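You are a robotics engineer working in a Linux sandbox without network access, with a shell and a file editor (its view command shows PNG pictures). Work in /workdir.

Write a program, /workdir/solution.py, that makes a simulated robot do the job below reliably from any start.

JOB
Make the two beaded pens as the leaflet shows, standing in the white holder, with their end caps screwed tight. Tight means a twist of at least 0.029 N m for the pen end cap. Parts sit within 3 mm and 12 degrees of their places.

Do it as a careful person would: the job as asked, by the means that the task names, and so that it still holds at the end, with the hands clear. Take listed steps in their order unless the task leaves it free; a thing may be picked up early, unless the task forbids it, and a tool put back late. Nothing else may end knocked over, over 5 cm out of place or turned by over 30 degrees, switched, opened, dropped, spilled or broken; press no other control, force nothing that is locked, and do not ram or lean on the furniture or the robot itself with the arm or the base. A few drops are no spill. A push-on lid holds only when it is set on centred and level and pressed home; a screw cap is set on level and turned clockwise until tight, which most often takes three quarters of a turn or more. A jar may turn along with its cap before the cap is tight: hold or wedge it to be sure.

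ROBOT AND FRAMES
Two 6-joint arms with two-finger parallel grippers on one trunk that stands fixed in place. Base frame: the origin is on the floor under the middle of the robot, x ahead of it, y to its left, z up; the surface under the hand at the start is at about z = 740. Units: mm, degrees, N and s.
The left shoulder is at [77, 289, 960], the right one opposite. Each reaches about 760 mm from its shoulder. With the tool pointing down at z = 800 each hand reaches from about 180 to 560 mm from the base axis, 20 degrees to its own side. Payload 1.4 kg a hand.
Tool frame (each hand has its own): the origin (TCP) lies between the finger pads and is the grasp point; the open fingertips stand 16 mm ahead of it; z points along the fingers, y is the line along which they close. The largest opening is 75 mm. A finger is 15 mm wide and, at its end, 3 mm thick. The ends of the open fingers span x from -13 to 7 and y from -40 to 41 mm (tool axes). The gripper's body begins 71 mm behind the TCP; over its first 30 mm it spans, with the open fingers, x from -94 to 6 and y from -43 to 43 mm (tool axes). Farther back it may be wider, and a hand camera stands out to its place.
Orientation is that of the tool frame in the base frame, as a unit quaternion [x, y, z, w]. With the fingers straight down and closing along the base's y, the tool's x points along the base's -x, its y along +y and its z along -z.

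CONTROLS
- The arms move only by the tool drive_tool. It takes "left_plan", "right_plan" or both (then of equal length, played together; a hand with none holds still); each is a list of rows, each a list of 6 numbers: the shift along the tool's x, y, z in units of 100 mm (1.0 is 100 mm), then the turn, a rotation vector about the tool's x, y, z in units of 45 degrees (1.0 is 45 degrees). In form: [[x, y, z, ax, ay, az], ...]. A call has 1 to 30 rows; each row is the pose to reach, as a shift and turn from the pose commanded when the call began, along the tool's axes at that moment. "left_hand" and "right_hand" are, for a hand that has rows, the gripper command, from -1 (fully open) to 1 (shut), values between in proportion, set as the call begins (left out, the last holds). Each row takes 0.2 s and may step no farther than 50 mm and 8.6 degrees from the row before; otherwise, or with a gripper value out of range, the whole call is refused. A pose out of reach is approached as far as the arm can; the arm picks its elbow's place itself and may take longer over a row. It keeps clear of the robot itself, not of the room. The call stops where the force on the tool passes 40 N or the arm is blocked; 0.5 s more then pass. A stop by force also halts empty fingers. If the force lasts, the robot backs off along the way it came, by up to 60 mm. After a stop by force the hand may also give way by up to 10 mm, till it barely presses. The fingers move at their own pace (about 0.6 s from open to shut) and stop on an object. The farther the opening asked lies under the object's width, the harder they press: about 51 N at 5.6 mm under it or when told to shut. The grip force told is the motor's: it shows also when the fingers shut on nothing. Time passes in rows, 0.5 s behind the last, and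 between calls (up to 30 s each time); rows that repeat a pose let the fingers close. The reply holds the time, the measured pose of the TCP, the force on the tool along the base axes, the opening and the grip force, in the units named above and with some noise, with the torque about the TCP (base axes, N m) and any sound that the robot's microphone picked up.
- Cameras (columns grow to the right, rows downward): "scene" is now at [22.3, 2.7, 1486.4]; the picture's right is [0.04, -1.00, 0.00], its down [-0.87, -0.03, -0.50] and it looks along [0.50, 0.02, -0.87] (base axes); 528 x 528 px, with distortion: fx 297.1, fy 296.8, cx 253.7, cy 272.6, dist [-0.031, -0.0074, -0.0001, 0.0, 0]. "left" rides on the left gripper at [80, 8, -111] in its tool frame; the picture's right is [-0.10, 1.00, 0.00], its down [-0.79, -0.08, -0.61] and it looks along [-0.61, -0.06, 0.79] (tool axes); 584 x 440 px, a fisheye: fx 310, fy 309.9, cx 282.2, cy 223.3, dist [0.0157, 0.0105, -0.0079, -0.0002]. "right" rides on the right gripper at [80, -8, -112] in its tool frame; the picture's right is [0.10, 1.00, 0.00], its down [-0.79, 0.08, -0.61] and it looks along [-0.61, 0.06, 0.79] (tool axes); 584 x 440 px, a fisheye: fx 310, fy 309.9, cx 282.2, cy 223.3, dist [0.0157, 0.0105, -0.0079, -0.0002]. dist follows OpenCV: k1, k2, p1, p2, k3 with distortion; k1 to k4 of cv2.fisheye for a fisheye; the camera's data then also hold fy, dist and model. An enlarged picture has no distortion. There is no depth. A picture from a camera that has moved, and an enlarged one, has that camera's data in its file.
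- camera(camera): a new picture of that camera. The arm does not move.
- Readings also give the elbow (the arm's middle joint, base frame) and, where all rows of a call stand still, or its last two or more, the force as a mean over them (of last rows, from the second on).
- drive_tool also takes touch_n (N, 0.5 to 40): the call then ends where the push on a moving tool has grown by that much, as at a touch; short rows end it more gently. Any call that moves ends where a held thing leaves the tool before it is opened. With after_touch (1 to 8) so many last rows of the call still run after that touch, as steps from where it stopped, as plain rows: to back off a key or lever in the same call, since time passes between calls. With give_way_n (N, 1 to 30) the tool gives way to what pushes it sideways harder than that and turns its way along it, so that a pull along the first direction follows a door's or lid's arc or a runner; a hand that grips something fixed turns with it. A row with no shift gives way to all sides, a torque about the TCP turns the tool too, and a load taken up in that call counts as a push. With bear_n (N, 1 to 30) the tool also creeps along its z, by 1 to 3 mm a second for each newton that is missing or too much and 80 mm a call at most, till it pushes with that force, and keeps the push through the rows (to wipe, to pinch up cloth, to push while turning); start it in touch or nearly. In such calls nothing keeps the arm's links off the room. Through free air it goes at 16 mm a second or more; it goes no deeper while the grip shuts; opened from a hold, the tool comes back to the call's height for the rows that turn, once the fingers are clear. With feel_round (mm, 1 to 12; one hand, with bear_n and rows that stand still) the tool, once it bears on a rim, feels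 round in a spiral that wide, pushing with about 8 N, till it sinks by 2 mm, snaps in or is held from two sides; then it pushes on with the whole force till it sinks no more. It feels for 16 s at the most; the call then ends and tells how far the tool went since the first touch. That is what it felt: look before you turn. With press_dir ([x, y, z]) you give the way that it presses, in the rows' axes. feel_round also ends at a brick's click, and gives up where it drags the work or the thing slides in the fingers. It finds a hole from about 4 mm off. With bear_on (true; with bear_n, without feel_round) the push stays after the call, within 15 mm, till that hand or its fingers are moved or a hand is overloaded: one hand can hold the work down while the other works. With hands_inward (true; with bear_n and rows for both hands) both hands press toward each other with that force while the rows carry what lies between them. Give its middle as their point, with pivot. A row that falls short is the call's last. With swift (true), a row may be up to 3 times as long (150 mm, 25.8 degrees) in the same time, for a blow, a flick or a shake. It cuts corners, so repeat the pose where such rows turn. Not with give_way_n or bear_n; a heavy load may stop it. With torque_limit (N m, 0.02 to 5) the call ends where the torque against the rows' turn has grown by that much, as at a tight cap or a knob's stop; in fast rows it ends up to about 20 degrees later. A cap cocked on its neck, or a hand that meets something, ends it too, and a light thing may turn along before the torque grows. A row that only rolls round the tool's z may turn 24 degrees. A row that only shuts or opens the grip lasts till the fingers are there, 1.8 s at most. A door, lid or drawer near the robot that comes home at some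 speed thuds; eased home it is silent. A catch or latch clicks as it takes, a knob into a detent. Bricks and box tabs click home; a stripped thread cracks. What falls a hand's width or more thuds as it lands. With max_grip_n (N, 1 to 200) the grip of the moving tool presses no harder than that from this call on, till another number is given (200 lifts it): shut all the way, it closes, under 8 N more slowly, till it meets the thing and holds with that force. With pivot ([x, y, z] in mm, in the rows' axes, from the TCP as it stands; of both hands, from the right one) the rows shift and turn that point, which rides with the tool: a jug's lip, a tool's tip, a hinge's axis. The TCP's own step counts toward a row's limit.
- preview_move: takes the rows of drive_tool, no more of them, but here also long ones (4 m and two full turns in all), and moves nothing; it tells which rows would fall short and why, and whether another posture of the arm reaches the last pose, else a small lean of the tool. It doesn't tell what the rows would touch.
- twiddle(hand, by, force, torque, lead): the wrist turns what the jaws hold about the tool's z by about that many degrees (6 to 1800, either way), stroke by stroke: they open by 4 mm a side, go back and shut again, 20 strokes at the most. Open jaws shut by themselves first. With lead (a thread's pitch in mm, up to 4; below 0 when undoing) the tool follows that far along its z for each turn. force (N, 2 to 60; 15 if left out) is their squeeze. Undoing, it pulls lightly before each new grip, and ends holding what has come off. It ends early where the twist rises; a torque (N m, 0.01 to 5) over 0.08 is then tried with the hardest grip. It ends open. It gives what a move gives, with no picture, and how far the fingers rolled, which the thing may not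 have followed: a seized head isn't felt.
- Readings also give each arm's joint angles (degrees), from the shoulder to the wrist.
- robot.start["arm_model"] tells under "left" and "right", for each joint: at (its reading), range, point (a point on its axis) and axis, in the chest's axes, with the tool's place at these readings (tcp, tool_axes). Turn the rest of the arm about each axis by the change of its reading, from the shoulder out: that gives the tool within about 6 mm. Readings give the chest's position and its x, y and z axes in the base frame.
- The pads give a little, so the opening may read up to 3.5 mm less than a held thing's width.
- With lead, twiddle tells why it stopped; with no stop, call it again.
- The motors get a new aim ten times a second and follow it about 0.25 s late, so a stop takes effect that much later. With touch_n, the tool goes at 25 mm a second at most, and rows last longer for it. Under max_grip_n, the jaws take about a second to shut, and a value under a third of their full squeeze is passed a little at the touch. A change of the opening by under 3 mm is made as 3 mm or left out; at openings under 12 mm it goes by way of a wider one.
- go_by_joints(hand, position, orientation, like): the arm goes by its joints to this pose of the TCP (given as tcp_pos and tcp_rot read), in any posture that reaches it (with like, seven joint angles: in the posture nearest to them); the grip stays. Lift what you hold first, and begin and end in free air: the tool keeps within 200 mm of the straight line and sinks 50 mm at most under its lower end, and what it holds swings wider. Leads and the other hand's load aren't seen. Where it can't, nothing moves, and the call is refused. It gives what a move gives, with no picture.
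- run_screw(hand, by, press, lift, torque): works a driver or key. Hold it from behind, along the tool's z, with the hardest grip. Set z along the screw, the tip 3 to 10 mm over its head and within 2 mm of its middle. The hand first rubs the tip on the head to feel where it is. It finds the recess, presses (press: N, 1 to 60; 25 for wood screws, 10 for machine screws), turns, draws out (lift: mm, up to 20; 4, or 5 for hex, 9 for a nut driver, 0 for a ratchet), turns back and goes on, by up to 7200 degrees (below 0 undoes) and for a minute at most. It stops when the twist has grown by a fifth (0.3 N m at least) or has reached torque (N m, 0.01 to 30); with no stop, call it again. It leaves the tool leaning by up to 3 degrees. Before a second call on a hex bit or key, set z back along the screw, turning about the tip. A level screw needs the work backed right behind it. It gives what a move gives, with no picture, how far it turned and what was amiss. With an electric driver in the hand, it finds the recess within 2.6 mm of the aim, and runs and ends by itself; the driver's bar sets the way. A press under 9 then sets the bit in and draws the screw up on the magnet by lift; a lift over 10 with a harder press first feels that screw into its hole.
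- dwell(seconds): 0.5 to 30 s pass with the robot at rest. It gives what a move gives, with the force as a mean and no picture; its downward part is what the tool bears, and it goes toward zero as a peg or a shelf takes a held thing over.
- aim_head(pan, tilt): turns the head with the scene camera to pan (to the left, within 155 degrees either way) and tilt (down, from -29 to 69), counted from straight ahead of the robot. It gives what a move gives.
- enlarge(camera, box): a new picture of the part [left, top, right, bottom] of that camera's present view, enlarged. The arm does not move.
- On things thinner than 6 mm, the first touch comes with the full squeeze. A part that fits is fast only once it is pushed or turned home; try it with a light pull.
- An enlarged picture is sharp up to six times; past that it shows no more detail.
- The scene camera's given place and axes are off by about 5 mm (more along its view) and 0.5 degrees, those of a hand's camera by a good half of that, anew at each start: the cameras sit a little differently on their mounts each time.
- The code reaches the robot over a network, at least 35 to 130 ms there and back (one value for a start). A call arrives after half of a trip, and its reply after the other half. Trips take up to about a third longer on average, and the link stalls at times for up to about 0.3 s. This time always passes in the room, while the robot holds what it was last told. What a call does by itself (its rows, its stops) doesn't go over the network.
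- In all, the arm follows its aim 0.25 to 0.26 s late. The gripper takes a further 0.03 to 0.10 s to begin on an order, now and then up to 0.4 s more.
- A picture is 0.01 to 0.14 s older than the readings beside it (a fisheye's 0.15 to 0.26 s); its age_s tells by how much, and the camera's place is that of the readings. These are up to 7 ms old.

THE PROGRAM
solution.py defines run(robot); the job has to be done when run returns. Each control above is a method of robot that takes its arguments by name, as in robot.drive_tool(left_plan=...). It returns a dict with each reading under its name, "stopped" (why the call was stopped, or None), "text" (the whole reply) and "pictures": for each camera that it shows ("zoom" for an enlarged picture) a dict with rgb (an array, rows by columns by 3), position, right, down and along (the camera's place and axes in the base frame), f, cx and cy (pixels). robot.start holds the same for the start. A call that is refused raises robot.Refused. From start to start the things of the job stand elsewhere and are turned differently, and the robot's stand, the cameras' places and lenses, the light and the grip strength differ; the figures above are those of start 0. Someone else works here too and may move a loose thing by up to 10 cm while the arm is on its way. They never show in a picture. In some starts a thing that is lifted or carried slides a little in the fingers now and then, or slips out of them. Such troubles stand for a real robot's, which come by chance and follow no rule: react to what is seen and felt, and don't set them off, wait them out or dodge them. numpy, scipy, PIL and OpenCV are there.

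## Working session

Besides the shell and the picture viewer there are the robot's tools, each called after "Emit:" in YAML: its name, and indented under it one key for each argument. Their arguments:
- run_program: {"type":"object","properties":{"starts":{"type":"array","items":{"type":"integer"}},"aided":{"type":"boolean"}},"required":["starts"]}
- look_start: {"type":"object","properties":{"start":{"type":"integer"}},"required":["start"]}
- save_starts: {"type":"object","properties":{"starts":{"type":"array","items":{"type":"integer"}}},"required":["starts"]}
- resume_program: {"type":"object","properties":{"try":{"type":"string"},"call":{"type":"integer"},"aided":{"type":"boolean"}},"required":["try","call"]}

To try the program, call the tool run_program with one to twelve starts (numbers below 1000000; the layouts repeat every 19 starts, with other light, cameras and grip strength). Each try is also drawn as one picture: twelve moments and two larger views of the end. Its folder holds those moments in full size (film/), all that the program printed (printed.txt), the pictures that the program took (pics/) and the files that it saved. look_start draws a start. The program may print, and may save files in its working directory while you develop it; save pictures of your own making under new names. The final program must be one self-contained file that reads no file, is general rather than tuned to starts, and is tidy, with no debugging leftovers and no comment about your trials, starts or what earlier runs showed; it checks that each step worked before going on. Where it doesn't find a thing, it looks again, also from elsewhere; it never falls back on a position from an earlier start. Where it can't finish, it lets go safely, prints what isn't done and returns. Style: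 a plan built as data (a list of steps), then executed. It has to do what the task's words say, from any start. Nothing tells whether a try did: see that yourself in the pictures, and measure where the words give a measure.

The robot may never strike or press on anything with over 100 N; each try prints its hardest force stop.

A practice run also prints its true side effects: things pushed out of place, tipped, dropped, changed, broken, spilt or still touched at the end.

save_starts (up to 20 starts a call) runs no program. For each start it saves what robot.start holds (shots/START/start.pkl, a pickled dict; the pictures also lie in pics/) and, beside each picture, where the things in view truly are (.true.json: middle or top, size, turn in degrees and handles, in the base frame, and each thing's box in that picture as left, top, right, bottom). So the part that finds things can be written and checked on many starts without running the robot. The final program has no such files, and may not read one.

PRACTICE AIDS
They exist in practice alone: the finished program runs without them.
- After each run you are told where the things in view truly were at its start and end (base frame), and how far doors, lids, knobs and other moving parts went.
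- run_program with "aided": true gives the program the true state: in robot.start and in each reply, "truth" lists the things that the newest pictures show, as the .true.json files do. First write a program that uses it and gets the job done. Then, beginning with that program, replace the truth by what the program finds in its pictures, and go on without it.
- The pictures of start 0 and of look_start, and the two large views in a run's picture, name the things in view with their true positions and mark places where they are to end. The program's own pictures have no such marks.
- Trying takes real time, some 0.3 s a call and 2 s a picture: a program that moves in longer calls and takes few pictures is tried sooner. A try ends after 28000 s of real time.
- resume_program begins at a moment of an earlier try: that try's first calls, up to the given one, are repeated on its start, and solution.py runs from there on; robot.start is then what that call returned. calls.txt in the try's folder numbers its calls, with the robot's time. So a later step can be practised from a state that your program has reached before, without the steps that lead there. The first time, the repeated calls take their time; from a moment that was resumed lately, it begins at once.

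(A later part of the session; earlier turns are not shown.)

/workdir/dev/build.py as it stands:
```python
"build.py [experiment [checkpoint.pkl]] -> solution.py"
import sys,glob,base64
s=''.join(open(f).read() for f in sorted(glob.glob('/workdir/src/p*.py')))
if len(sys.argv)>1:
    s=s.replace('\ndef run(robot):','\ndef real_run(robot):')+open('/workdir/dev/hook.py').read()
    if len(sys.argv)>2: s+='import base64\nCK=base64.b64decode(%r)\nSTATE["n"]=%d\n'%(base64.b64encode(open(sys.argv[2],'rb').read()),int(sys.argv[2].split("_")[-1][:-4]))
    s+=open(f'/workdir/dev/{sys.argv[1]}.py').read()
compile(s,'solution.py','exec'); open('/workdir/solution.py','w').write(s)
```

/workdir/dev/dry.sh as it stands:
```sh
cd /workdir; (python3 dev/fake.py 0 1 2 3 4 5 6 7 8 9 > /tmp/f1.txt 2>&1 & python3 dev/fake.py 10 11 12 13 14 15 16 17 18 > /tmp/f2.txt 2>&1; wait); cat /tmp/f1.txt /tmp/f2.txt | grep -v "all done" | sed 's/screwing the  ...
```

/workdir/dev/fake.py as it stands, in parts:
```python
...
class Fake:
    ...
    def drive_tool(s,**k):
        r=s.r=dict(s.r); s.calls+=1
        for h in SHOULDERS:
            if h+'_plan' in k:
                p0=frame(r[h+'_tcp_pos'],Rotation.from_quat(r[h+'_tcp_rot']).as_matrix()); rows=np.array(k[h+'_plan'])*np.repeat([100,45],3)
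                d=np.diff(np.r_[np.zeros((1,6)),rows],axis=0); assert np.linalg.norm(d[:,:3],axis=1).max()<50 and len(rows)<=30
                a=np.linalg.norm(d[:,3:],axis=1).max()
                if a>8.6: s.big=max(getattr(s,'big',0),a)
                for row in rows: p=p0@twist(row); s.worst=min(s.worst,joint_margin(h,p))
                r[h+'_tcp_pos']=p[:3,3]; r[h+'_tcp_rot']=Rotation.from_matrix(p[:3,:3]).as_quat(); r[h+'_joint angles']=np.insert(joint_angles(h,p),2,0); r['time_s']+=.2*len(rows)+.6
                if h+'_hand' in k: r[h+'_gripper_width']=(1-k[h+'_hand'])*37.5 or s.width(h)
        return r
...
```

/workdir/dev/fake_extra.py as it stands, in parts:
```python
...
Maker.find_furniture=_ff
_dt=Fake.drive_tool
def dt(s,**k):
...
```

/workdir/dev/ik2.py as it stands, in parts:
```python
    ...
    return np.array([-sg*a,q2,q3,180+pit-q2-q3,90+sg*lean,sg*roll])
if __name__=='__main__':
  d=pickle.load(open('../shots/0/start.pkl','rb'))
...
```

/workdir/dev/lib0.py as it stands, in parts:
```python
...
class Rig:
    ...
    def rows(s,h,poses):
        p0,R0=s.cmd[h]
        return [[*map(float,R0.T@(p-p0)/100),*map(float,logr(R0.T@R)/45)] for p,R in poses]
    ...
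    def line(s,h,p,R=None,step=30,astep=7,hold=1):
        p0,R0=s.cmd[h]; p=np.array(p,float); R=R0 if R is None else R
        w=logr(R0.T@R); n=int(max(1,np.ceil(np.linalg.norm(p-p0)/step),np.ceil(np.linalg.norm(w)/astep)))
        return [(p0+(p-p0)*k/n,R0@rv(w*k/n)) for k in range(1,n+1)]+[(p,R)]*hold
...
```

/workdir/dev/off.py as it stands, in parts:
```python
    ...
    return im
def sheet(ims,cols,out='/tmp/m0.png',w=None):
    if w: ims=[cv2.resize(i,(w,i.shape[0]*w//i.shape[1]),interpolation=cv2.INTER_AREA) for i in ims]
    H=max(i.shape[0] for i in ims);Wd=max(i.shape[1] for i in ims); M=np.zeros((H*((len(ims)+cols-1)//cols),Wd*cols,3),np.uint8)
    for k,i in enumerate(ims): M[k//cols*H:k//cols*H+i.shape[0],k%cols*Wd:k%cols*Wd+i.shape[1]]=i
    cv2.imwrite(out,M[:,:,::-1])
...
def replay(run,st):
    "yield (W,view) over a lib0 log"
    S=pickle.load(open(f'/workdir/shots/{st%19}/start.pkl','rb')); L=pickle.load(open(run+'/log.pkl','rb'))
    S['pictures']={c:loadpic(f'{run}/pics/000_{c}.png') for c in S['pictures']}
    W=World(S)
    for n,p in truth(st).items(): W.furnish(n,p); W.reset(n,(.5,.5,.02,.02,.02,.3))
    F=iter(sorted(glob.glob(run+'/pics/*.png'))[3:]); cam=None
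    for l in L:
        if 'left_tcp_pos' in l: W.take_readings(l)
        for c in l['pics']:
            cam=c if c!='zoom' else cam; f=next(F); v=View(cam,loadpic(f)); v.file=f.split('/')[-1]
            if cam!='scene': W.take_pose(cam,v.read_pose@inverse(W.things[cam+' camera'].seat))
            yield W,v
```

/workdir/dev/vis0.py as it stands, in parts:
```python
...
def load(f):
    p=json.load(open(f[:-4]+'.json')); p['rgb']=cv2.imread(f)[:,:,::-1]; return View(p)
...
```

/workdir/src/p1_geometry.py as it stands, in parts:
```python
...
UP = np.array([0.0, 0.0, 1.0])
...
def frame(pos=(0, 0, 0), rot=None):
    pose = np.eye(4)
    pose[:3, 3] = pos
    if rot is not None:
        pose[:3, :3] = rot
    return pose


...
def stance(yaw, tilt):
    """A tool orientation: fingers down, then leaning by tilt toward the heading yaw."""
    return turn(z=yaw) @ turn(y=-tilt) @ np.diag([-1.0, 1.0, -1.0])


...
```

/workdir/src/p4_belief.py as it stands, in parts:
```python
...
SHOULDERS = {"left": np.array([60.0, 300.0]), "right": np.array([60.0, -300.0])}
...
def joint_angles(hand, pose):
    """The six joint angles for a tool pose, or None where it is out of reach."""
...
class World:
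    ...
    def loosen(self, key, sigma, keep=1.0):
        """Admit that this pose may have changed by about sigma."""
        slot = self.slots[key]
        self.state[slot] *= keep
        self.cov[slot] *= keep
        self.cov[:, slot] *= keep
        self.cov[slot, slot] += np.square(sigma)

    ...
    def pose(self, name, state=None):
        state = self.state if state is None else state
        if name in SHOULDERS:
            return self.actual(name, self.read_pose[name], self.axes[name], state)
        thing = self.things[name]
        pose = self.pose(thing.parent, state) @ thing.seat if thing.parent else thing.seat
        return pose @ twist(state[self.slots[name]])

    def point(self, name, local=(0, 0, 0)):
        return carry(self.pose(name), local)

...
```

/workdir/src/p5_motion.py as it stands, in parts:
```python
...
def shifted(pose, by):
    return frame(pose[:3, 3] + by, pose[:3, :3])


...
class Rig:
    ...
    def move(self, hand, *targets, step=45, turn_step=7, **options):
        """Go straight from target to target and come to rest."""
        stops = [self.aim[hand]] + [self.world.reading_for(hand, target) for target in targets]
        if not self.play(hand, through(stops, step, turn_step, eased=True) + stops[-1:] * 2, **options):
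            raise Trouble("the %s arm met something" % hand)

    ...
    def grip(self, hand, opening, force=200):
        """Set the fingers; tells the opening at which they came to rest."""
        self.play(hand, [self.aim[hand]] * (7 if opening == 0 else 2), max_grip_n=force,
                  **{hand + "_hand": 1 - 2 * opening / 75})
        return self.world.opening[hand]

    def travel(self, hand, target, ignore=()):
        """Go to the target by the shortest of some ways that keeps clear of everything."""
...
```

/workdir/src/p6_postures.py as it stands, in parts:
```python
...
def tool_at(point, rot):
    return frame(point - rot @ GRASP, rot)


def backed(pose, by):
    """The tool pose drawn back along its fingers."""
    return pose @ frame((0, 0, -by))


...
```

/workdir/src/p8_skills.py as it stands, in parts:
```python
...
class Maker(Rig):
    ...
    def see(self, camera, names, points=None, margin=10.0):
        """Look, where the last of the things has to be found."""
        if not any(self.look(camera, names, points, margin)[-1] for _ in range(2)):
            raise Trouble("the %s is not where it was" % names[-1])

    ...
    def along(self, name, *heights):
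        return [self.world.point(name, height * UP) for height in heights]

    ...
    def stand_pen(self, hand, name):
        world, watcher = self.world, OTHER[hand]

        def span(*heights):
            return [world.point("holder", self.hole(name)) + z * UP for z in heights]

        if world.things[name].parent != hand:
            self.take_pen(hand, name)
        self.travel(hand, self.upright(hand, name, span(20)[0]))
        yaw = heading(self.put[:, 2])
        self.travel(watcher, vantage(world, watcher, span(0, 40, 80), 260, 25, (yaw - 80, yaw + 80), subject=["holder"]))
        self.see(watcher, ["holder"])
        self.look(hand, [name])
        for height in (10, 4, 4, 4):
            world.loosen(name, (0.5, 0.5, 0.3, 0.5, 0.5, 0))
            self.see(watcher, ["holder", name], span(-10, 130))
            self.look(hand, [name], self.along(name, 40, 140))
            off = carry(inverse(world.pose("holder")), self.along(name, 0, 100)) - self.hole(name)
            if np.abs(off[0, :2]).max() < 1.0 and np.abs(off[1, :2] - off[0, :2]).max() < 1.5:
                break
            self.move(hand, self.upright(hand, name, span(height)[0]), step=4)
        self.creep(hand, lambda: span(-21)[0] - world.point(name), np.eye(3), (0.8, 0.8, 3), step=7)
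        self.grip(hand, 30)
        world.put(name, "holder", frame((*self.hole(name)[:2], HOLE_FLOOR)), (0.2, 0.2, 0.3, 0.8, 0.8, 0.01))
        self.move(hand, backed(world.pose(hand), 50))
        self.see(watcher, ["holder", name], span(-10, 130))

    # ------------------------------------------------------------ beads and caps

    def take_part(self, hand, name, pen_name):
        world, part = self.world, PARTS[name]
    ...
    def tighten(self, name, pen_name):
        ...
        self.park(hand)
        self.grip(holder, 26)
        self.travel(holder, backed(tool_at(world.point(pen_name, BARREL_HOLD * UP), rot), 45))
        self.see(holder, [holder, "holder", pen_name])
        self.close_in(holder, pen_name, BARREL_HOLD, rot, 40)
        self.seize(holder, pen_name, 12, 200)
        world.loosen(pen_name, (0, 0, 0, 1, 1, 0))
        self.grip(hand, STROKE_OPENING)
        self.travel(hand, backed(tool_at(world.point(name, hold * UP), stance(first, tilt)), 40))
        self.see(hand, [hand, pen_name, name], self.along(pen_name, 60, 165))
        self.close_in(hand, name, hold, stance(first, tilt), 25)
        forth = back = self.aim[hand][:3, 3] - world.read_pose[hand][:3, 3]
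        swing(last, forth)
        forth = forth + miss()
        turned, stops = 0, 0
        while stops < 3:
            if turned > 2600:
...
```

```bash
cd /workdir; python3 - <<'E'
p='/workdir/src/p8_skills.py'; s=open(p).read()
s=s.replace('''        self.move(hand, backed(world.pose(hand), 50))
        self.grip(holder, 26)
        self.move(holder, backed(world.pose(holder), 50))
        world.loosen(pen_name, (0, 0, 0, 1, 1, 0))
        self.see(hand, [pen_name, name], self.along(pen_name, 60, 165))
''','''        self.move(hand, shifted(world.pose(hand), 25 * UP))
        self.grip(holder, 26)
        self.move(holder, backed(world.pose(holder), 45))
        world.loosen(pen_name, (0, 0, 0, 1, 1, 0))
        self.see(hand, [pen_name, name], self.along(pen_name, 100, 165))
''')
s=s.replace("self.travel(hand, backed(tool_at(world.point(name, hold * UP), stance(first, tilt)), 40))","self.travel(hand, backed(tool_at(world.point(name, (hold + 12) * UP), stance(first, tilt)), 22))")
open(p,'w').write(s)
E
python3 dev/build.py x4; bash dev/dry.sh | cut -c1-150 | grep -v "^[0-9]* margin [0-9]"
```

```text
   LIMIT left -2 14/23 ['stand_pen', 'take_pen', 'travel', 'move'] [ 47.  35.  67.  90. 107. -33.]
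2 margin -2 calls 347 pics 193 sim 661 cpu 43  [('screw pink pen', 21), ('screw teal pen', 20)]
   LIMIT left -2 2/29 ['stand_pen', 'travel', 'move'] [ 55.  66.  28.  87. 113. -22.]
8 margin -2 calls 347 pics 193 sim 664 cpu 33  []
   LIMIT left -1 8/36 ['stand_pen', 'travel', 'move'] [ 55.  21.  74.  89. 107. -20.]
9 margin -1 calls 349 pics 193 sim 676 cpu 40  [('the blue star', 26)]
11 margin -1 calls 346 pics 193 sim 665 cpu 37  []
   LIMIT left -1 16/22 ['stand_pen', 'take_pen', 'travel', 'move'] [ 58.  67.  29.  77. 119. -33.]
13 margin -1 calls 350 pics 193 sim 679 cpu 36  [('screw teal pen', 36)]
   LIMIT left -2 20/29 ['stand_pen', 'take_pen', 'travel', 'move'] [ 54.  38.  64.  90. 111. -22.]
15 margin -2 calls 353 pics 193 sim 697 cpu 37  []
18 margin -0 calls 348 pics 193 sim 666 cpu 34  [('screw pink pen', 56), ('screw teal pen', 22)]
```

Emit:
run_program:
  starts: [40,42,43,44,46,47,51,56]
  aided: true

```text
start 40: the program ran to its end; ended at 211 s after 177 calls; force stops 0; side effects: pen bead beige is still touched; picture: runs/019_start40/film.png
truly, at the start (base frame, mm): pen holder middle [488.0, 78.0, 760.0], turned 78.0 degrees; beadable pen middle [344.0, 128.0, 764.0], turned -83.0 degrees; round bead middle [537.0, 310.0, 769.0], turned -69.0 degrees; faceted bead middle [376.0, -201.0, 769.0], turned -120.0 degrees; flower bead middle [500.0, 238.0, 774.0], turned -69.0 degrees; round bead middle [483.0, -136.0, 769.0], turned -120.0 degrees; beadable pen middle [387.0, 133.0, 764.0], turned -83.0 degrees; round bead middle [428.0, -231.0, 769.0], turned -120.0 degrees; star bead middle [431.0, -106.0, 774.0], turned -120.0 degrees; faceted bead middle [557.0, 258.0, 769.0], turned -69.0 degrees; round bead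 middle [462.0, 340.0, 769.0], turned -69.0 degrees; pen end cap middle [481.0, 289.0, 769.0], turned -69.0 degrees; pen end cap middle [455.0, -183.0, 769.0], turned -120.0 degrees; heart bead middle [403.0, -153.0, 774.0], turned -120.0 degrees; pen rest middle [365.0, 134.0, 752.0], turned -83.0 degrees; pin board middle [429.0, -168.0, 754.0], turned -120.0 degrees
truly, at the end (base frame, mm): pen holder middle [488.0, 78.0, 760.0], turned 78.0 degrees; beadable pen middle [498.0, 116.0, 822.0], turned -40.0 degrees; round bead middle [499.0, 115.0, 833.0], turned -85.0 degrees; faceted bead middle [500.0, 115.0, 907.0], turned -77.0 degrees; flower bead middle [500.0, 238.0, 774.0], turned -69.0 degrees; round bead middle [483.0, -136.0, 769.0], turned -120.0 degrees; beadable pen middle [387.0, 133.0, 764.0], turned -151.0 degrees; round bead middle [427.0, -231.0, 769.0], turned -120.0 degrees; star bead middle [431.0, -106.0, 774.0], turned -120.0 degrees; faceted bead middle [557.0, 258.0, 769.0], turned -69.0 degrees; round bead middle [462.0, 340.0, 769.0], turned -69.0 degrees; pen end cap middle [481.0, 289.0, 769.0], turned -69.0 degrees; pen end cap middle [455.0, -183.0, 769.0], turned -120.0 degrees; pen rest middle [365.0, 134.0, 752.0], turned -83.0 degrees; pin board middle [509.0, 299.0, 754.0], turned -69.0 degrees; cube bead middle [518.0, 361.0, 768.0], turned -69.0 degrees
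174 thread ['right', 'beige faceted', 'pink pen'] the beige faceted does not come over the rod

start 42: the program ran to its end; ended at 549 s after 445 calls; force stops 0; side effects: bead pen pink is still touched; picture: runs/019_start42/film.png
truly, at the start (base frame, mm): pen holder middle [544.0, -31.0, 760.0], turned 109.0 degrees; beadable pen middle [362.0, -42.0, 764.0], turned -86.0 degrees; round bead middle [522.0, 186.0, 769.0], turned -95.0 degrees; faceted bead middle [534.0, -331.0, 769.0], turned -84.0 degrees; flower bead middle [458.0, 137.0, 774.0], turned -95.0 degrees; round bead middle [582.0, -215.0, 769.0], turned -84.0 degrees; beadable pen middle [406.0, -39.0, 764.0], turned -86.0 degrees; round bead middle [594.0, -325.0, 769.0], turned -84.0 degrees; star bead middle [522.0, -222.0, 774.0], turned -84.0 degrees; faceted bead middle [517.0, 131.0, 769.0], turned -95.0 degrees; round bead middle [467.0, 246.0, 769.0], turned -95.0 degrees; pen end cap middle [462.0, 191.0, 769.0], turned -95.0 degrees; pen end cap middle [588.0, -270.0, 769.0], turned -84.0 degrees; short divider middle [440.0, -720.0, 764.0], turned -90.0 degrees; cube bead middle [526.0, 241.0, 768.0], turned -95.0 degrees; long divider middle [480.0, -720.0, 764.0], turned -90.0 degrees
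truly, at the end (base frame, mm): pen holder middle [556.0, -52.0, 760.0], turned 105.0 degrees; beadable pen middle [547.0, -16.0, 823.0], turned -69.0 degrees; round bead middle [548.0, -16.0, 834.0], turned -116.0 degrees; faceted bead middle [549.0, -17.0, 848.0], turned -37.0 degrees; flower bead middle [548.0, -17.0, 867.0], turned -40.0 degrees; round bead middle [549.0, -19.0, 886.0], turned -90.0 degrees; beadable pen middle [405.0, -39.0, 764.0], turned -161.0 degrees; round bead middle [594.0, -325.0, 769.0], turned -84.0 degrees; star bead middle [522.0, -222.0, 774.0], turned -84.0 degrees; faceted bead middle [517.0, 132.0, 769.0], turned -95.0 degrees; round bead middle [466.0, 246.0, 769.0], turned -95.0 degrees; pen end cap middle [550.0, -19.0, 901.0], turned -178.0 degrees; pen rest middle [383.0, -38.0, 752.0], turned -86.0 degrees; pin board middle [492.0, 189.0, 754.0], turned -95.0 degrees; heart bead middle [528.0, -277.0, 774.0], turned -84.0 degrees; pin board middle [558.0, -273.0, 754.0], turned -84.0 degrees
442 tighten ['left cap', 'pink pen'] the left arm met something

start 43: the program ran to its end; ended at 1139 s after 800 calls; force stops 0; side effects: bead pen teal is still touched; picture: runs/019_start43/film.png
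truly, at the start (base frame, mm): pen holder middle [509.0, 40.0, 760.0], turned 113.0 degrees; beadable pen middle [356.0, -1.0, 764.0], turned -101.0 degrees; round bead middle [534.0, 322.0, 769.0], turned -91.0 degrees; faceted bead middle [455.0, -262.0, 769.0], turned -89.0 degrees; flower bead middle [473.0, 268.0, 774.0], turned -91.0 degrees; round bead middle [512.0, -150.0, 769.0], turned -89.0 degrees; beadable pen middle [399.0, -9.0, 764.0], turned -101.0 degrees; round bead middle [515.0, -260.0, 769.0], turned -89.0 degrees; star bead middle [452.0, -152.0, 774.0], turned -89.0 degrees; faceted bead middle [533.0, 267.0, 769.0], turned -91.0 degrees; round bead middle [475.0, 378.0, 769.0], turned -91.0 degrees; pen end cap middle [474.0, 323.0, 769.0], turned -91.0 degrees; pen end cap middle [513.0, -205.0, 769.0], turned -89.0 degrees; pen rest middle [378.0, -2.0, 752.0], turned -101.0 degrees; short divider middle [390.0, -670.0, 764.0], turned -90.0 degrees; long divider middle [430.0, -670.0, 764.0], turned -90.0 degrees
truly, at the end (base frame, mm): pen holder middle [510.0, 32.0, 760.0], turned 113.0 degrees; beadable pen middle [494.0, 68.0, 822.0], turned -36.0 degrees; round bead middle [494.0, 67.0, 833.0], turned -117.0 degrees; faceted bead middle [494.0, 67.0, 847.0], turned -77.0 degrees; flower bead middle [494.0, 67.0, 866.0], turned -28.0 degrees; round bead middle [494.0, 66.0, 885.0], turned -69.0 degrees; beadable pen middle [528.0, -5.0, 822.0], turned -45.0 degrees; round bead middle [528.0, -6.0, 833.0], turned -61.0 degrees; star bead middle [529.0, -5.0, 852.0], turned -148.0 degrees; faceted bead middle [530.0, -6.0, 871.0], turned -105.0 degrees; round bead middle [531.0, -6.0, 885.0], turned -138.0 degrees; pen end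 cap middle [494.0, 66.0, 898.0], turned 173.0 degrees; pen end cap middle [532.0, -7.0, 900.0], turned -28.0 degrees; pen rest middle [377.0, -1.0, 752.0], turned -101.0 degrees; pin board middle [483.0, -206.0, 754.0], turned -89.0 degrees; heart bead middle [453.0, -207.0, 774.0], turned -89.0 degrees
797 tighten ['right cap', 'teal pen'] the left arm met something

start 44: the program ran to its end; ended at 86 s after 82 calls; force stops 0; side effects: none; picture: runs/019_start44/film.png
truly, at the start (base frame, mm): pen holder middle [517.0, 18.0, 760.0], turned 133.0 degrees; beadable pen middle [322.0, 70.0, 764.0], turned -150.0 degrees; faceted bead middle [317.0, -117.0, 769.0], turned -139.0 degrees; flower bead middle [560.0, 177.0, 774.0], turned -144.0 degrees; round bead middle [439.0, -89.0, 769.0], turned -139.0 degrees; beadable pen middle [344.0, 32.0, 764.0], turned -150.0 degrees; round bead middle [357.0, -162.0, 769.0], turned -139.0 degrees; star bead middle [399.0, -45.0, 774.0], turned -139.0 degrees; faceted bead middle [595.0, 128.0, 769.0], turned -144.0 degrees; round bead middle [648.0, 241.0, 769.0], turned -144.0 degrees; pen end cap middle [604.0, 209.0, 769.0], turned -144.0 degrees; pen end cap middle [398.0, -126.0, 769.0], turned -139.0 degrees; heart bead middle [358.0, -81.0, 774.0], turned -139.0 degrees; capsule leaflet middle [404.0, -362.0, 873.0], turned 45.0 degrees; pin board middle [378.0, -103.0, 754.0], turned -139.0 degrees; pen rest middle [336.0, 52.0, 752.0], turned -150.0 degrees
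truly, at the end (base frame, mm): pen holder middle [517.0, 18.0, 760.0], turned 133.0 degrees; beadable pen middle [322.0, 70.0, 764.0], turned -150.0 degrees; round bead middle [639.0, 160.0, 769.0], turned -144.0 degrees; faceted bead middle [317.0, -117.0, 769.0], turned -139.0 degrees; flower bead middle [560.0, 177.0, 774.0], turned -144.0 degrees; round bead middle [439.0, -89.0, 769.0], turned -139.0 degrees; beadable pen middle [344.0, 32.0, 764.0], turned -150.0 degrees; round bead middle [357.0, -162.0, 769.0], turned -139.0 degrees; star bead middle [399.0, -45.0, 774.0], turned -139.0 degrees; faceted bead middle [595.0, 128.0, 769.0], turned -144.0 degrees; round bead middle [648.0, 241.0, 769.0], turned -144.0 degrees; pen end cap middle [604.0, 209.0, 769.0], turned -144.0 degrees; pen end cap middle [398.0, -126.0, 769.0], turned -139.0 degrees; pen rest middle [336.0, 52.0, 752.0], turned -150.0 degrees; heart bead middle [358.0, -81.0, 774.0], turned -139.0 degrees; pin board middle [378.0, -103.0, 754.0], turned -139.0 degrees
79 stand_pen ['left', 'pink pen'] the fingers missed the pink pen

start 46: the program ran to its end; ended at 145 s after 120 calls; force stops 0; side effects: pen bead white is still touched; picture: runs/019_start46/film.png
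truly, at the start (base frame, mm): pen holder middle [551.0, -87.0, 760.0], turned -8.0 degrees; beadable pen middle [385.0, 13.0, 764.0], turned -79.0 degrees; round bead middle [487.0, 233.0, 769.0], turned -100.0 degrees; faceted bead middle [459.0, -286.0, 769.0], turned -89.0 degrees; flower bead middle [419.0, 190.0, 774.0], turned -100.0 degrees; round bead middle [517.0, -175.0, 769.0], turned -89.0 degrees; beadable pen middle [428.0, 22.0, 764.0], turned -79.0 degrees; round bead middle [519.0, -285.0, 769.0], turned -89.0 degrees; star bead middle [457.0, -176.0, 774.0], turned -89.0 degrees; faceted bead middle [478.0, 179.0, 769.0], turned -100.0 degrees; round bead middle [437.0, 298.0, 769.0], turned -100.0 degrees; pen end cap middle [428.0, 243.0, 769.0], turned -100.0 degrees; pen end cap middle [518.0, -230.0, 769.0], turned -89.0 degrees; pen rest middle [406.0, 20.0, 752.0], turned -79.0 degrees; pin board middle [457.0, 238.0, 754.0], turned -100.0 degrees; cube bead middle [496.0, 288.0, 768.0], turned -100.0 degrees
truly, at the end (base frame, mm): pen holder middle [551.0, -87.0, 760.0], turned -8.0 degrees; beadable pen middle [510.0, -81.0, 822.0], turned -63.0 degrees; round bead middle [509.0, -84.0, 909.0], turned -131.0 degrees; faceted bead middle [459.0, -286.0, 769.0], turned -89.0 degrees; flower bead middle [419.0, 190.0, 774.0], turned -100.0 degrees; round bead middle [517.0, -175.0, 769.0], turned -89.0 degrees; beadable pen middle [428.0, 22.0, 764.0], turned -159.0 degrees; round bead middle [519.0, -285.0, 769.0], turned -89.0 degrees; star bead middle [457.0, -176.0, 774.0], turned -89.0 degrees; faceted bead middle [478.0, 179.0, 769.0], turned -100.0 degrees; round bead middle [437.0, 298.0, 769.0], turned -100.0 degrees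; pen end cap middle [428.0, 244.0, 769.0], turned -100.0 degrees; pen end cap middle [518.0, -230.0, 769.0], turned -89.0 degrees; heart bead middle [458.0, -231.0, 774.0], turned -89.0 degrees; pen rest middle [406.0, 20.0, 752.0], turned -79.0 degrees; pin board middle [488.0, -231.0, 754.0], turned -89.0 degrees
117 thread ['left', 'white round', 'pink pen'] the white round does not come over the rod

start 47: the program ran to its end; ended at 225 s after 175 calls; force stops 0; side effects: none; picture: runs/019_start47/film.png
truly, at the start (base frame, mm): pen holder middle [505.0, 85.0, 760.0], turned -8.0 degrees; beadable pen middle [325.0, 37.0, 764.0], turned -77.0 degrees; round bead middle [442.0, 273.0, 769.0], turned -79.0 degrees; faceted bead middle [434.0, -245.0, 769.0], turned -106.0 degrees; flower bead middle [394.0, 208.0, 774.0], turned -79.0 degrees; round bead middle [521.0, -155.0, 769.0], turned -106.0 degrees; beadable pen middle [368.0, 47.0, 764.0], turned -77.0 degrees; round bead middle [492.0, -261.0, 769.0], turned -106.0 degrees; star bead middle [464.0, -139.0, 774.0], turned -106.0 degrees; faceted bead middle [453.0, 219.0, 769.0], turned -79.0 degrees; round bead middle [373.0, 315.0, 769.0], turned -79.0 degrees; pen end cap middle [383.0, 261.0, 769.0], turned -79.0 degrees; pen end cap middle [507.0, -208.0, 769.0], turned -106.0 degrees; pen rest middle [346.0, 45.0, 752.0], turned -77.0 degrees; short divider middle [390.0, -670.0, 764.0], turned -90.0 degrees; pin board middle [413.0, 267.0, 754.0], turned -79.0 degrees
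truly, at the end (base frame, mm): pen holder middle [505.0, 85.0, 760.0], turned -8.0 degrees; beadable pen middle [465.0, 91.0, 822.0], turned -24.0 degrees; round bead middle [465.0, 90.0, 833.0], turned -109.0 degrees; faceted bead middle [466.0, 91.0, 847.0], turned -75.0 degrees; flower bead middle [394.0, 208.0, 774.0], turned -79.0 degrees; round bead middle [521.0, -155.0, 769.0], turned -106.0 degrees; beadable pen middle [368.0, 47.0, 764.0], turned -147.0 degrees; round bead middle [492.0, -261.0, 769.0], turned -106.0 degrees; star bead middle [464.0, -139.0, 774.0], turned -106.0 degrees; faceted bead middle [453.0, 219.0, 769.0], turned -79.0 degrees; round bead middle [373.0, 315.0, 769.0], turned -79.0 degrees; pen end cap middle [383.0, 261.0, 769.0], turned -79.0 degrees; pen end cap middle [507.0, -208.0, 769.0], turned -106.0 degrees; pin board middle [413.0, 267.0, 754.0], turned -79.0 degrees; cube bead middle [432.0, 327.0, 768.0], turned -79.0 degrees; pen rest middle [346.0, 45.0, 752.0], turned -76.0 degrees
172 thread ['left', 'yellow flower', 'pink pen'] the yellow flower is not where it was

start 51: the program ran to its end; ended at 77 s after 60 calls; force stops 0; side effects: none; picture: runs/019_start51/film.png
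truly, at the start (base frame, mm): pen holder middle [554.0, 18.0, 760.0], turned -56.0 degrees; beadable pen middle [396.0, -14.0, 764.0], turned -92.0 degrees; round bead middle [529.0, 233.0, 769.0], turned -105.0 degrees; faceted bead middle [491.0, -305.0, 769.0], turned -97.0 degrees; flower bead middle [457.0, 195.0, 774.0], turned -105.0 degrees; round bead middle [564.0, -202.0, 769.0], turned -97.0 degrees; beadable pen middle [440.0, -16.0, 764.0], turned -92.0 degrees; round bead middle [551.0, -312.0, 769.0], turned -97.0 degrees; star bead middle [504.0, -195.0, 774.0], turned -97.0 degrees; faceted bead middle [515.0, 179.0, 769.0], turned -105.0 degrees; round bead middle [485.0, 301.0, 769.0], turned -105.0 degrees; pen end cap middle [471.0, 248.0, 769.0], turned -105.0 degrees; pen end cap middle [557.0, -257.0, 769.0], turned -97.0 degrees; cube bead middle [543.0, 286.0, 768.0], turned -105.0 degrees; pin board middle [500.0, 240.0, 754.0], turned -105.0 degrees; short divider middle [440.0, -720.0, 764.0], turned -90.0 degrees
truly, at the end (base frame, mm): pen holder middle [554.0, 18.0, 760.0], turned -56.0 degrees; beadable pen middle [422.0, -21.0, 764.0], turned -3.0 degrees; round bead middle [529.0, 233.0, 769.0], turned -105.0 degrees; faceted bead middle [491.0, -305.0, 769.0], turned -97.0 degrees; round bead middle [564.0, -202.0, 769.0], turned -97.0 degrees; beadable pen middle [440.0, -16.0, 764.0], turned -158.0 degrees; round bead middle [551.0, -312.0, 769.0], turned -97.0 degrees; star bead middle [504.0, -195.0, 774.0], turned -97.0 degrees; round bead middle [485.0, 301.0, 769.0], turned -105.0 degrees; pen end cap middle [557.0, -257.0, 769.0], turned -97.0 degrees; pen rest middle [418.0, -12.0, 752.0], turned -91.0 degrees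; heart bead middle [498.0, -250.0, 774.0], turned -97.0 degrees; pin board middle [528.0, -253.0, 754.0], turned -97.0 degrees; pin board middle [500.0, 240.0, 754.0], turned -105.0 degrees; cube bead middle [543.0, 286.0, 768.0], turned -105.0 degrees; capsule leaflet middle [741.0, -270.0, 873.0], turned 90.0 degrees
57 stand_pen ['left', 'pink pen'] the left arm met something

start 56: the program ran to its end; ended at 155 s after 126 calls; force stops 0; side effects: pen bead white is still touched; picture: runs/019_start56/film.png
truly, at the start (base frame, mm): pen holder middle [547.0, 96.0, 760.0], turned -102.0 degrees; beadable pen middle [377.0, 101.0, 764.0], turned -89.0 degrees; round bead middle [543.0, 328.0, 769.0], turned -69.0 degrees; faceted bead middle [457.0, -214.0, 769.0], turned -86.0 degrees; flower bead middle [506.0, 256.0, 774.0], turned -69.0 degrees; round bead middle [510.0, -100.0, 769.0], turned -86.0 degrees; beadable pen middle [421.0, 102.0, 764.0], turned -89.0 degrees; round bead middle [517.0, -209.0, 769.0], turned -86.0 degrees; star bead middle [450.0, -104.0, 774.0], turned -86.0 degrees; faceted bead middle [562.0, 277.0, 769.0], turned -69.0 degrees; round bead middle [467.0, 358.0, 769.0], turned -69.0 degrees; pen end cap middle [487.0, 307.0, 769.0], turned -69.0 degrees; pen end cap middle [513.0, -155.0, 769.0], turned -86.0 degrees; short divider middle [440.0, -670.0, 764.0], turned -90.0 degrees; long divider middle [480.0, -670.0, 764.0], turned -90.0 degrees; cube bead middle [523.0, 379.0, 768.0], turned -69.0 degrees
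truly, at the end (base frame, mm): pen holder middle [547.0, 96.0, 760.0], turned -102.0 degrees; beadable pen middle [556.0, 135.0, 822.0], turned -30.0 degrees; round bead middle [556.0, 134.0, 909.0], turned -87.0 degrees; faceted bead middle [457.0, -214.0, 769.0], turned -86.0 degrees; flower bead middle [506.0, 256.0, 774.0], turned -69.0 degrees; round bead middle [510.0, -100.0, 769.0], turned -86.0 degrees; beadable pen middle [421.0, 102.0, 764.0], turned -121.0 degrees; round bead middle [517.0, -209.0, 769.0], turned -86.0 degrees; star bead middle [450.0, -104.0, 774.0], turned -86.0 degrees; faceted bead middle [562.0, 277.0, 769.0], turned -69.0 degrees; round bead middle [467.0, 358.0, 769.0], turned -69.0 degrees; pen end cap middle [486.0, 307.0, 769.0], turned -69.0 degrees; pen end cap middle [513.0, -155.0, 769.0], turned -86.0 degrees; pen rest middle [399.0, 105.0, 752.0], turned -89.0 degrees; pin board middle [514.0, 317.0, 754.0], turned -69.0 degrees; pen leaflet middle [748.0, 286.0, 873.0], turned -92.0 degrees
123 thread ['left', 'white round', 'pink pen'] the white round does not come over the rod
```

```bash
cd /workdir; for s in 51 44; do echo "#### $s"; grep -v "^.*   fit.* OK" runs/019_start$s/log.txt | tail -14 | cut -c1-330; done; echo; tail -42 runs/019_start40/log.txt | cut -c1-150
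```

```text
#### 51
 46   60.6 play left 3  at [378.8 -63.9 773.6] err [-0.55 -0.96 -1.31] 0.3 F [-0.9, 0.6, 0.0] w 23.8 0.0  
 47   61.8 play left 3  at [378.2 -62.7 772.6] err [-1.55  0.54 -2.51] 0.5 F [0.1, -0.7, -0.2] w 23.8 0.1  
 48   63.0 play left 3  at [379.1 -64.5 775.7] err [-1.5   0.1  -0.56] 0.3 F [0.1, -0.1, -0.8] w 23.8 0.1  
 49   64.2 play left 3  at [379.7 -64.9 775.4] err [-1.12 -0.6   0.9 ] 0.3 F [0.6, -0.7, -0.4] w 23.8 0.0  
 50   65.3 play left 3  at [379.1 -63.5 772.8] err [-1.45  0.17 -0.39] 0.3 F [1.3, -2.0, -0.4] w 23.8 0.1  
 51   66.5 play left 3  at [378.9 -63.7 773.1] err [-1.69  0.74 -1.21] 0.3 F [-0.7, 0.1, 0.2] w 23.8 0.0  
 52   67.7 play left 3  at [379.9 -64.8 774.6] err [-0.92  0.11 -0.42] 0.3 F [0.3, 0.2, -1.1] w 23.8 0.2  
 53   68.8 play left 3  at [379.1 -65.  774.6] err [-1.01 -0.49 -0.22] 0.2 F [-0.3, 1.0, 0.3] w 23.8 0.0  
 53   68.8 == seize left pink pen
 54   71.8 play left 7 {'max_grip_n': 25, 'left_hand': 1.0} at [379.8 -65.7 776.8] err [-0.31 -1.19  1.98] 0.3 F [-0.1, 2.0, 0.4] w 1.6 25.9  
 55   73.8 play left 7  at [378.7 -64.4 806.1] err [-1.13  1.13 -5.96] 0.5 F [0.6, -0.2, -0.2] w 1.6 26.0  
 57   76.4 play left 29  at [383.7 -49.8 816.8] err [-124.43 -116.05 -121.88] 89.5 F [0.1, 0.1, -0.2] w 0.0 44.8 stopped in row 6 (left hand): the held thing left the tool; the commanded pose is now the measured one stopped in row 6 (left hand): the held thing left the tool; the commanded pose is now the measured one
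 57   76.4 TROUBLE the left arm met something
 57   76.4 CHECKPOINT trouble
#### 44
 69   75.5 play left 3  at [267.   39.2 824.6] err [282.97 105.04 260.48] 13.4 F [0.5, 0.3, -0.7] w 24.0 0.0  left hand out of reach, approached as far as the arm can: row 1 (row 1: the arm would meet the robot's body; short by 9.0 mm and 0.0 degrees)
 70   76.3 play left 3  at [267.   39.3 824.6] err [290.08 107.96 265.89] 13.4 F [0.7, 0.1, 0.3] w 24.0 0.0  left hand out of reach, approached as far as the arm can: row 1 (row 1: the arm would meet the robot's body; short by 9.0 mm and 0.0 degrees)
 71   77.1 play left 3  at [267.   39.3 824.6] err [297.19 110.86 271.32] 13.4 F [0.7, -0.3, 0.3] w 24.0 0.0  left hand out of reach, approached as far as the arm can: row 1 (row 1: the arm would meet the robot's body; short by 10.0 mm and 0.0 degrees)
 72   77.9 play left 3  at [266.9  39.2 824.8] err [304.2  113.66 276.95] 13.4 F [0.3, -0.1, 0.2] w 24.0 0.0  left hand out of reach, approached as far as the arm can: row 1 (row 1: the arm would meet the robot's body; short by 9.0 mm and 0.0 degrees)
 73   78.7 play left 3  at [266.9  39.2 824.8] err [311.28 116.52 282.36] 13.4 F [0.0, -0.8, 0.6] w 24.0 0.1  left hand out of reach, approached as far as the arm can: row 1 (row 1: the arm would meet the robot's body; short by 10.0 mm and 0.0 degrees)
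 74   79.4 play left 3  at [266.9  39.2 824.8] err [318.36 119.37 287.77] 13.4 F [0.3, 0.2, -0.7] w 24.0 0.1  left hand out of reach, approached as far as the arm can: row 1 (row 1: the arm would meet the robot's body; short by 9.0 mm and 0.0 degrees)
 75   80.2 play left 3  at [266.9  39.2 824.8] err [325.44 122.22 293.18] 13.4 F [0.3, 0.6, 0.3] w 24.0 0.0  left hand out of reach, approached as far as the arm can: row 1 (row 1: the arm would meet the robot's body; short by 9.0 mm and 0.0 degrees)
 76   81.0 play left 3  at [266.9  39.2 824.8] err [332.52 125.07 298.59] 13.4 F [0.2, 0.3, 0.0] w 24.0 0.0  left hand out of reach, approached as far as the arm can: row 1 (row 1: the arm would meet the robot's body; short by 10.0 mm and 0.0 degrees)
 77   81.8 play left 3  at [266.9  39.2 824.8] err [339.6  127.93 304.  ] 13.4 F [0.3, 0.0, 0.2] w 24.0 0.0  left hand out of reach, approached as far as the arm can: row 1 (row 1: the arm would meet the robot's body; short by 9.0 mm and 0.0 degrees)
 77   81.8 == seize left pink pen
 78   84.6 play left 7 {'max_grip_n': 25, 'left_hand': 1.0} at [266.9  38.8 824.9] err [339.6  127.53 304.  ] 13.1 F [0.7, -0.4, 1.0] w 0.3 0.2  
 79   85.8 play left 2 {'max_grip_n': 200, 'left_hand': 0.62} at [267.1  39.  824.8] err [339.8  127.73 303.9 ] 13.2 F [0.3, 0.1, 0.4] w 14.1 0.0  
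 79   85.8 TROUBLE the fingers missed the pink pen
 79   85.8 CHECKPOINT trouble

145  185.2    fit right beige faceted OK 0.88 [ 0.04  0.16 -0.07 -0.12 -0.18 -0.19]
146  187.0 play right 3  at [499.2 111.6 923.9] err [ 0.29 -0.37  2.22] 0.4 F [-0.8, -1.0, 0.2] w 14.6 13.1  
147  188.2 play right 3  at [498.8 111.3 920. ] err [-0.11 -0.12  1.22] 0.2 F [1.1, -0.3, 0.3] w 14.6 13.0  
148  189.4 play right 3  at [499.1 111.1 919.8] err [-0.31 -0.03  1.12] 0.2 F [-1.2, -0.8, -0.2] w 14.6 12.4  
149  189.4    fit left pink pen OK 0.72 [ 0.28 -0.02 -0.46 -0.03 -0.04  0.01]
149  189.4    fit left beige faceted OK 0.91 [ 0.03 -0.35 -0.18  0.36 -0.27  0.02]
150  189.4    fit right pink pen OK 0.95 [ 0.03  0.12  0.23  0.05 -0.03 -0.01]
150  189.4    fit right beige faceted OK 0.96 [ 0.02 -0.02  0.05  0.09 -0.04  0.32]
151  191.1 play right 3  at [500.  111.5 918.6] err [-0.37  0.19  3.12] 0.4 F [-0.7, -1.5, 0.2] w 14.6 13.0  
152  192.2 play right 3  at [499.7 110.9 914.6] err [-0.19 -0.15  1.3 ] 0.3 F [-0.5, 0.8, 0.2] w 14.6 13.1  
153  192.2    fit left pink pen OK 0.92 [-0.09  0.03  0.62 -0.06  0.06  0.04]
153  192.2    fit left beige faceted OK 1.00 [-0.34 -0.01 -0.78  0.16 -0.4   0.04]
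154  192.2    fit right pink pen OK 0.98 [-0.57 -0.4  -0.41  0.   -0.05 -0.01]
154  192.2    fit right beige faceted OK 0.93 [ 0.02 -0.02  0.01  0.18  0.02 -0.02]
155  193.9 play right 3  at [499.7 112.2 916. ] err [-0.35  0.25  0.58] 0.4 F [-1.4, -1.0, 0.3] w 14.6 13.1  
156  195.2 play right 3  at [499.9 112.  916.1] err [0.17 0.74 0.68] 0.4 F [-1.1, -1.2, 0.0] w 14.6 12.9  
157  196.3 play right 3  at [499.7 112.1 916.2] err [0.45 1.37 0.68] 0.4 F [0.5, -0.2, 1.2] w 14.6 13.6  
158  197.5 play right 3  at [499.3 111.1 914.4] err [ 0.38  0.97 -1.12] 0.2 F [0.6, -0.2, 0.4] w 14.6 12.7  
159  198.7 play right 3  at [498.9 110.9 914.4] err [-0.12  0.63 -3.22] 0.2 F [0.7, 0.1, -0.3] w 14.6 12.8  
160  199.9 play right 3  at [499.  110.7 916.7] err [-0.41  0.09 -2.99] 0.1 F [-0.1, -0.3, 1.1] w 14.6 13.4  
161  201.1 play right 3  at [498.9 111.1 917.2] err [-0.82 -0.03 -2.49] 0.2 F [-1.0, -0.4, 0.0] w 14.6 12.8  
162  201.1    fit left pink pen OK 0.94 [0.07 0.04 0.02 0.02 0.05 0.05]
162  201.1    fit left beige faceted OK 0.95 [-0.11 -0.23 -0.21  0.19 -0.25  0.01]
163  201.1    fit right pink pen OK 0.96 [-0.45 -0.05 -0.46  0.04 -0.07 -0.02]
163  201.1    fit right beige faceted OK 0.95 [-0.01  0.02 -0.01  0.01  0.01  0.05]
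164  202.9 play right 3  at [500.6 112.7 921.4] err [0.03 0.8  1.41] 0.5 F [-1.9, -1.2, -1.4] w 14.6 13.2  
165  204.1 play right 3  at [498.8 111.3 915.1] err [-0.81  0.57 -1.99] 0.1 F [0.6, 1.1, 0.4] w 14.6 12.9  
166  205.2 play right 3  at [499.3 110.9 915.1] err [-0.81  0.17 -2.09] 0.1 F [0.0, 0.0, -0.7] w 14.6 13.5  
167  205.2    fit left pink pen OK 0.98 [-0.05  0.04  0.31 -0.01  0.05  0.05]
167  205.2    fit left beige faceted OK 1.00 [-0.17 -0.12 -0.86  0.1  -0.23  0.04]
168  205.2    fit right pink pen OK 0.96 [-0.53 -0.39 -0.28  0.04 -0.04 -0.02]
168  205.2    fit right beige faceted OK 0.98 [-0.01  0.04 -0.01  0.03 -0.    0.05]
169  207.0 play right 3  at [499.9 112.2 918.3] err [-0.66  0.53 -0.29] 0.2 F [-0.3, -0.9, -0.2] w 14.6 13.1  
170  208.2 play right 3  at [500.1 112.2 918.3] err [-0.05  1.02  1.64] 0.3 F [0.3, 1.1, -0.1] w 14.6 12.5  
171  209.3 play right 3  at [498.8 111.2 912.6] err [-0.86  0.64 -2.25] 0.2 F [0.4, 2.0, -0.4] w 14.6 13.1  
172  210.5 play right 3  at [499.2 111.6 915.6] err [-1.09  0.74 -2.35] 0.1 F [0.3, 0.2, -0.2] w 14.6 12.5  
173  210.5    fit left pink pen OK 0.92 [ 0.33  0.04 -0.11 -0.06 -0.1   0.03]
173  210.5    fit left beige faceted OK 1.00 [-0.01 -0.11 -0.16  0.09 -0.17  0.04]
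174  210.5    fit right pink pen OK 0.96 [-0.21 -0.31  0.25  0.1  -0.05 -0.01]
174  210.5    fit right beige faceted OK 0.95 [-0.03 -0.    0.04  0.01  0.02  0.04]
174  210.5 TROUBLE the beige faceted does not come over the rod
174  210.5 CHECKPOINT trouble
```

```bash
cd /workdir; python3 -c "import matplotlib; print(matplotlib.__version__)"; cat > /tmp/t.py <<'E'
exec(open('/workdir/dev/off.py').read())
def steps(run):
    R=pickle.load(open(run+'/rec.pkl','rb')); P=lambda r,h:frame(r[h+'_tcp_pos'],Rotation.from_quat(r[h+'_tcp_rot']).as_matrix())
    aim={h:P(R[0][2],h) for h in SHOULDERS}; prev=dict(aim); out=[]
    import re
    L={}
    for l in open(run+'/log.txt'):
        m=re.match(r'\s*(\d+)\s+\S+ play (\w+) (\d+) .*? err \[(.*?)\]',l)
        if m: L[int(m[1])]=np.array(m[4].split(),float)
    for n,(name,kw,r) in enumerate(R):
        if name!='drive_tool': continue
        h='left' if 'left_plan' in kw else 'right'; rows=np.array(kw[h+'_plan'])*np.repeat([100,45],3); now=P(r,h)
        if n in L and not r['stopped'] and 'out of reach' not in r['text']:
            c=frame(now[:3,3]-L[n],now[:3,:3])
            out.append((n,h,len(rows),rows[-1],prev[h],now,c,h+'_hand' in kw))
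        prev={g:P(r,g) for g in SHOULDERS}
    return out
if __name__=='__main__':
  im=np.full((900,1500,3),255,np.uint8)
  for col,st in enumerate((40,43,42,46,56)):
    for n,h,k,row,p,now,c,g in steps(f'/workdir/runs/019_start{st}'):
        if k!=3 or g: continue
        a=[joint_angles(h,frame(x[:3,3],now[:3,:3])) for x in (p,now,c)]
        if any(x is None for x in a): continue
        for j in range(3):
            x,y=a[2][j]-a[0][j],a[2][j]-a[1][j]
            cv2.circle(im,(int(col*300+150+x*110),int(j*300+150-y*110)),2,(255,0,0) if h=='left' else (0,0,255),-1)
    for j in range(3):
        cv2.line(im,(col*300,j*300+150),(col*300+300,j*300+150),(0,0,0)); cv2.line(im,(col*300+150,j*300),(col*300+150,j*300+300),(0,0,0))
        cv2.rectangle(im,(col*300+95,j*300+95),(col*300+205,j*300+205),(200,200,200))
  cv2.imwrite('/tmp/m0.png',im[:,:,::-1])
E
cp /tmp/t.py dev/fric.py; python3 /tmp/t.py
```

```text
Traceback (most recent call last):
  File "<string>", line 1, in <module>
    import matplotlib; print(matplotlib.__version__)
    ^^^^^^^^^^^^^^^^^
ModuleNotFoundError: No module named 'matplotlib'
```

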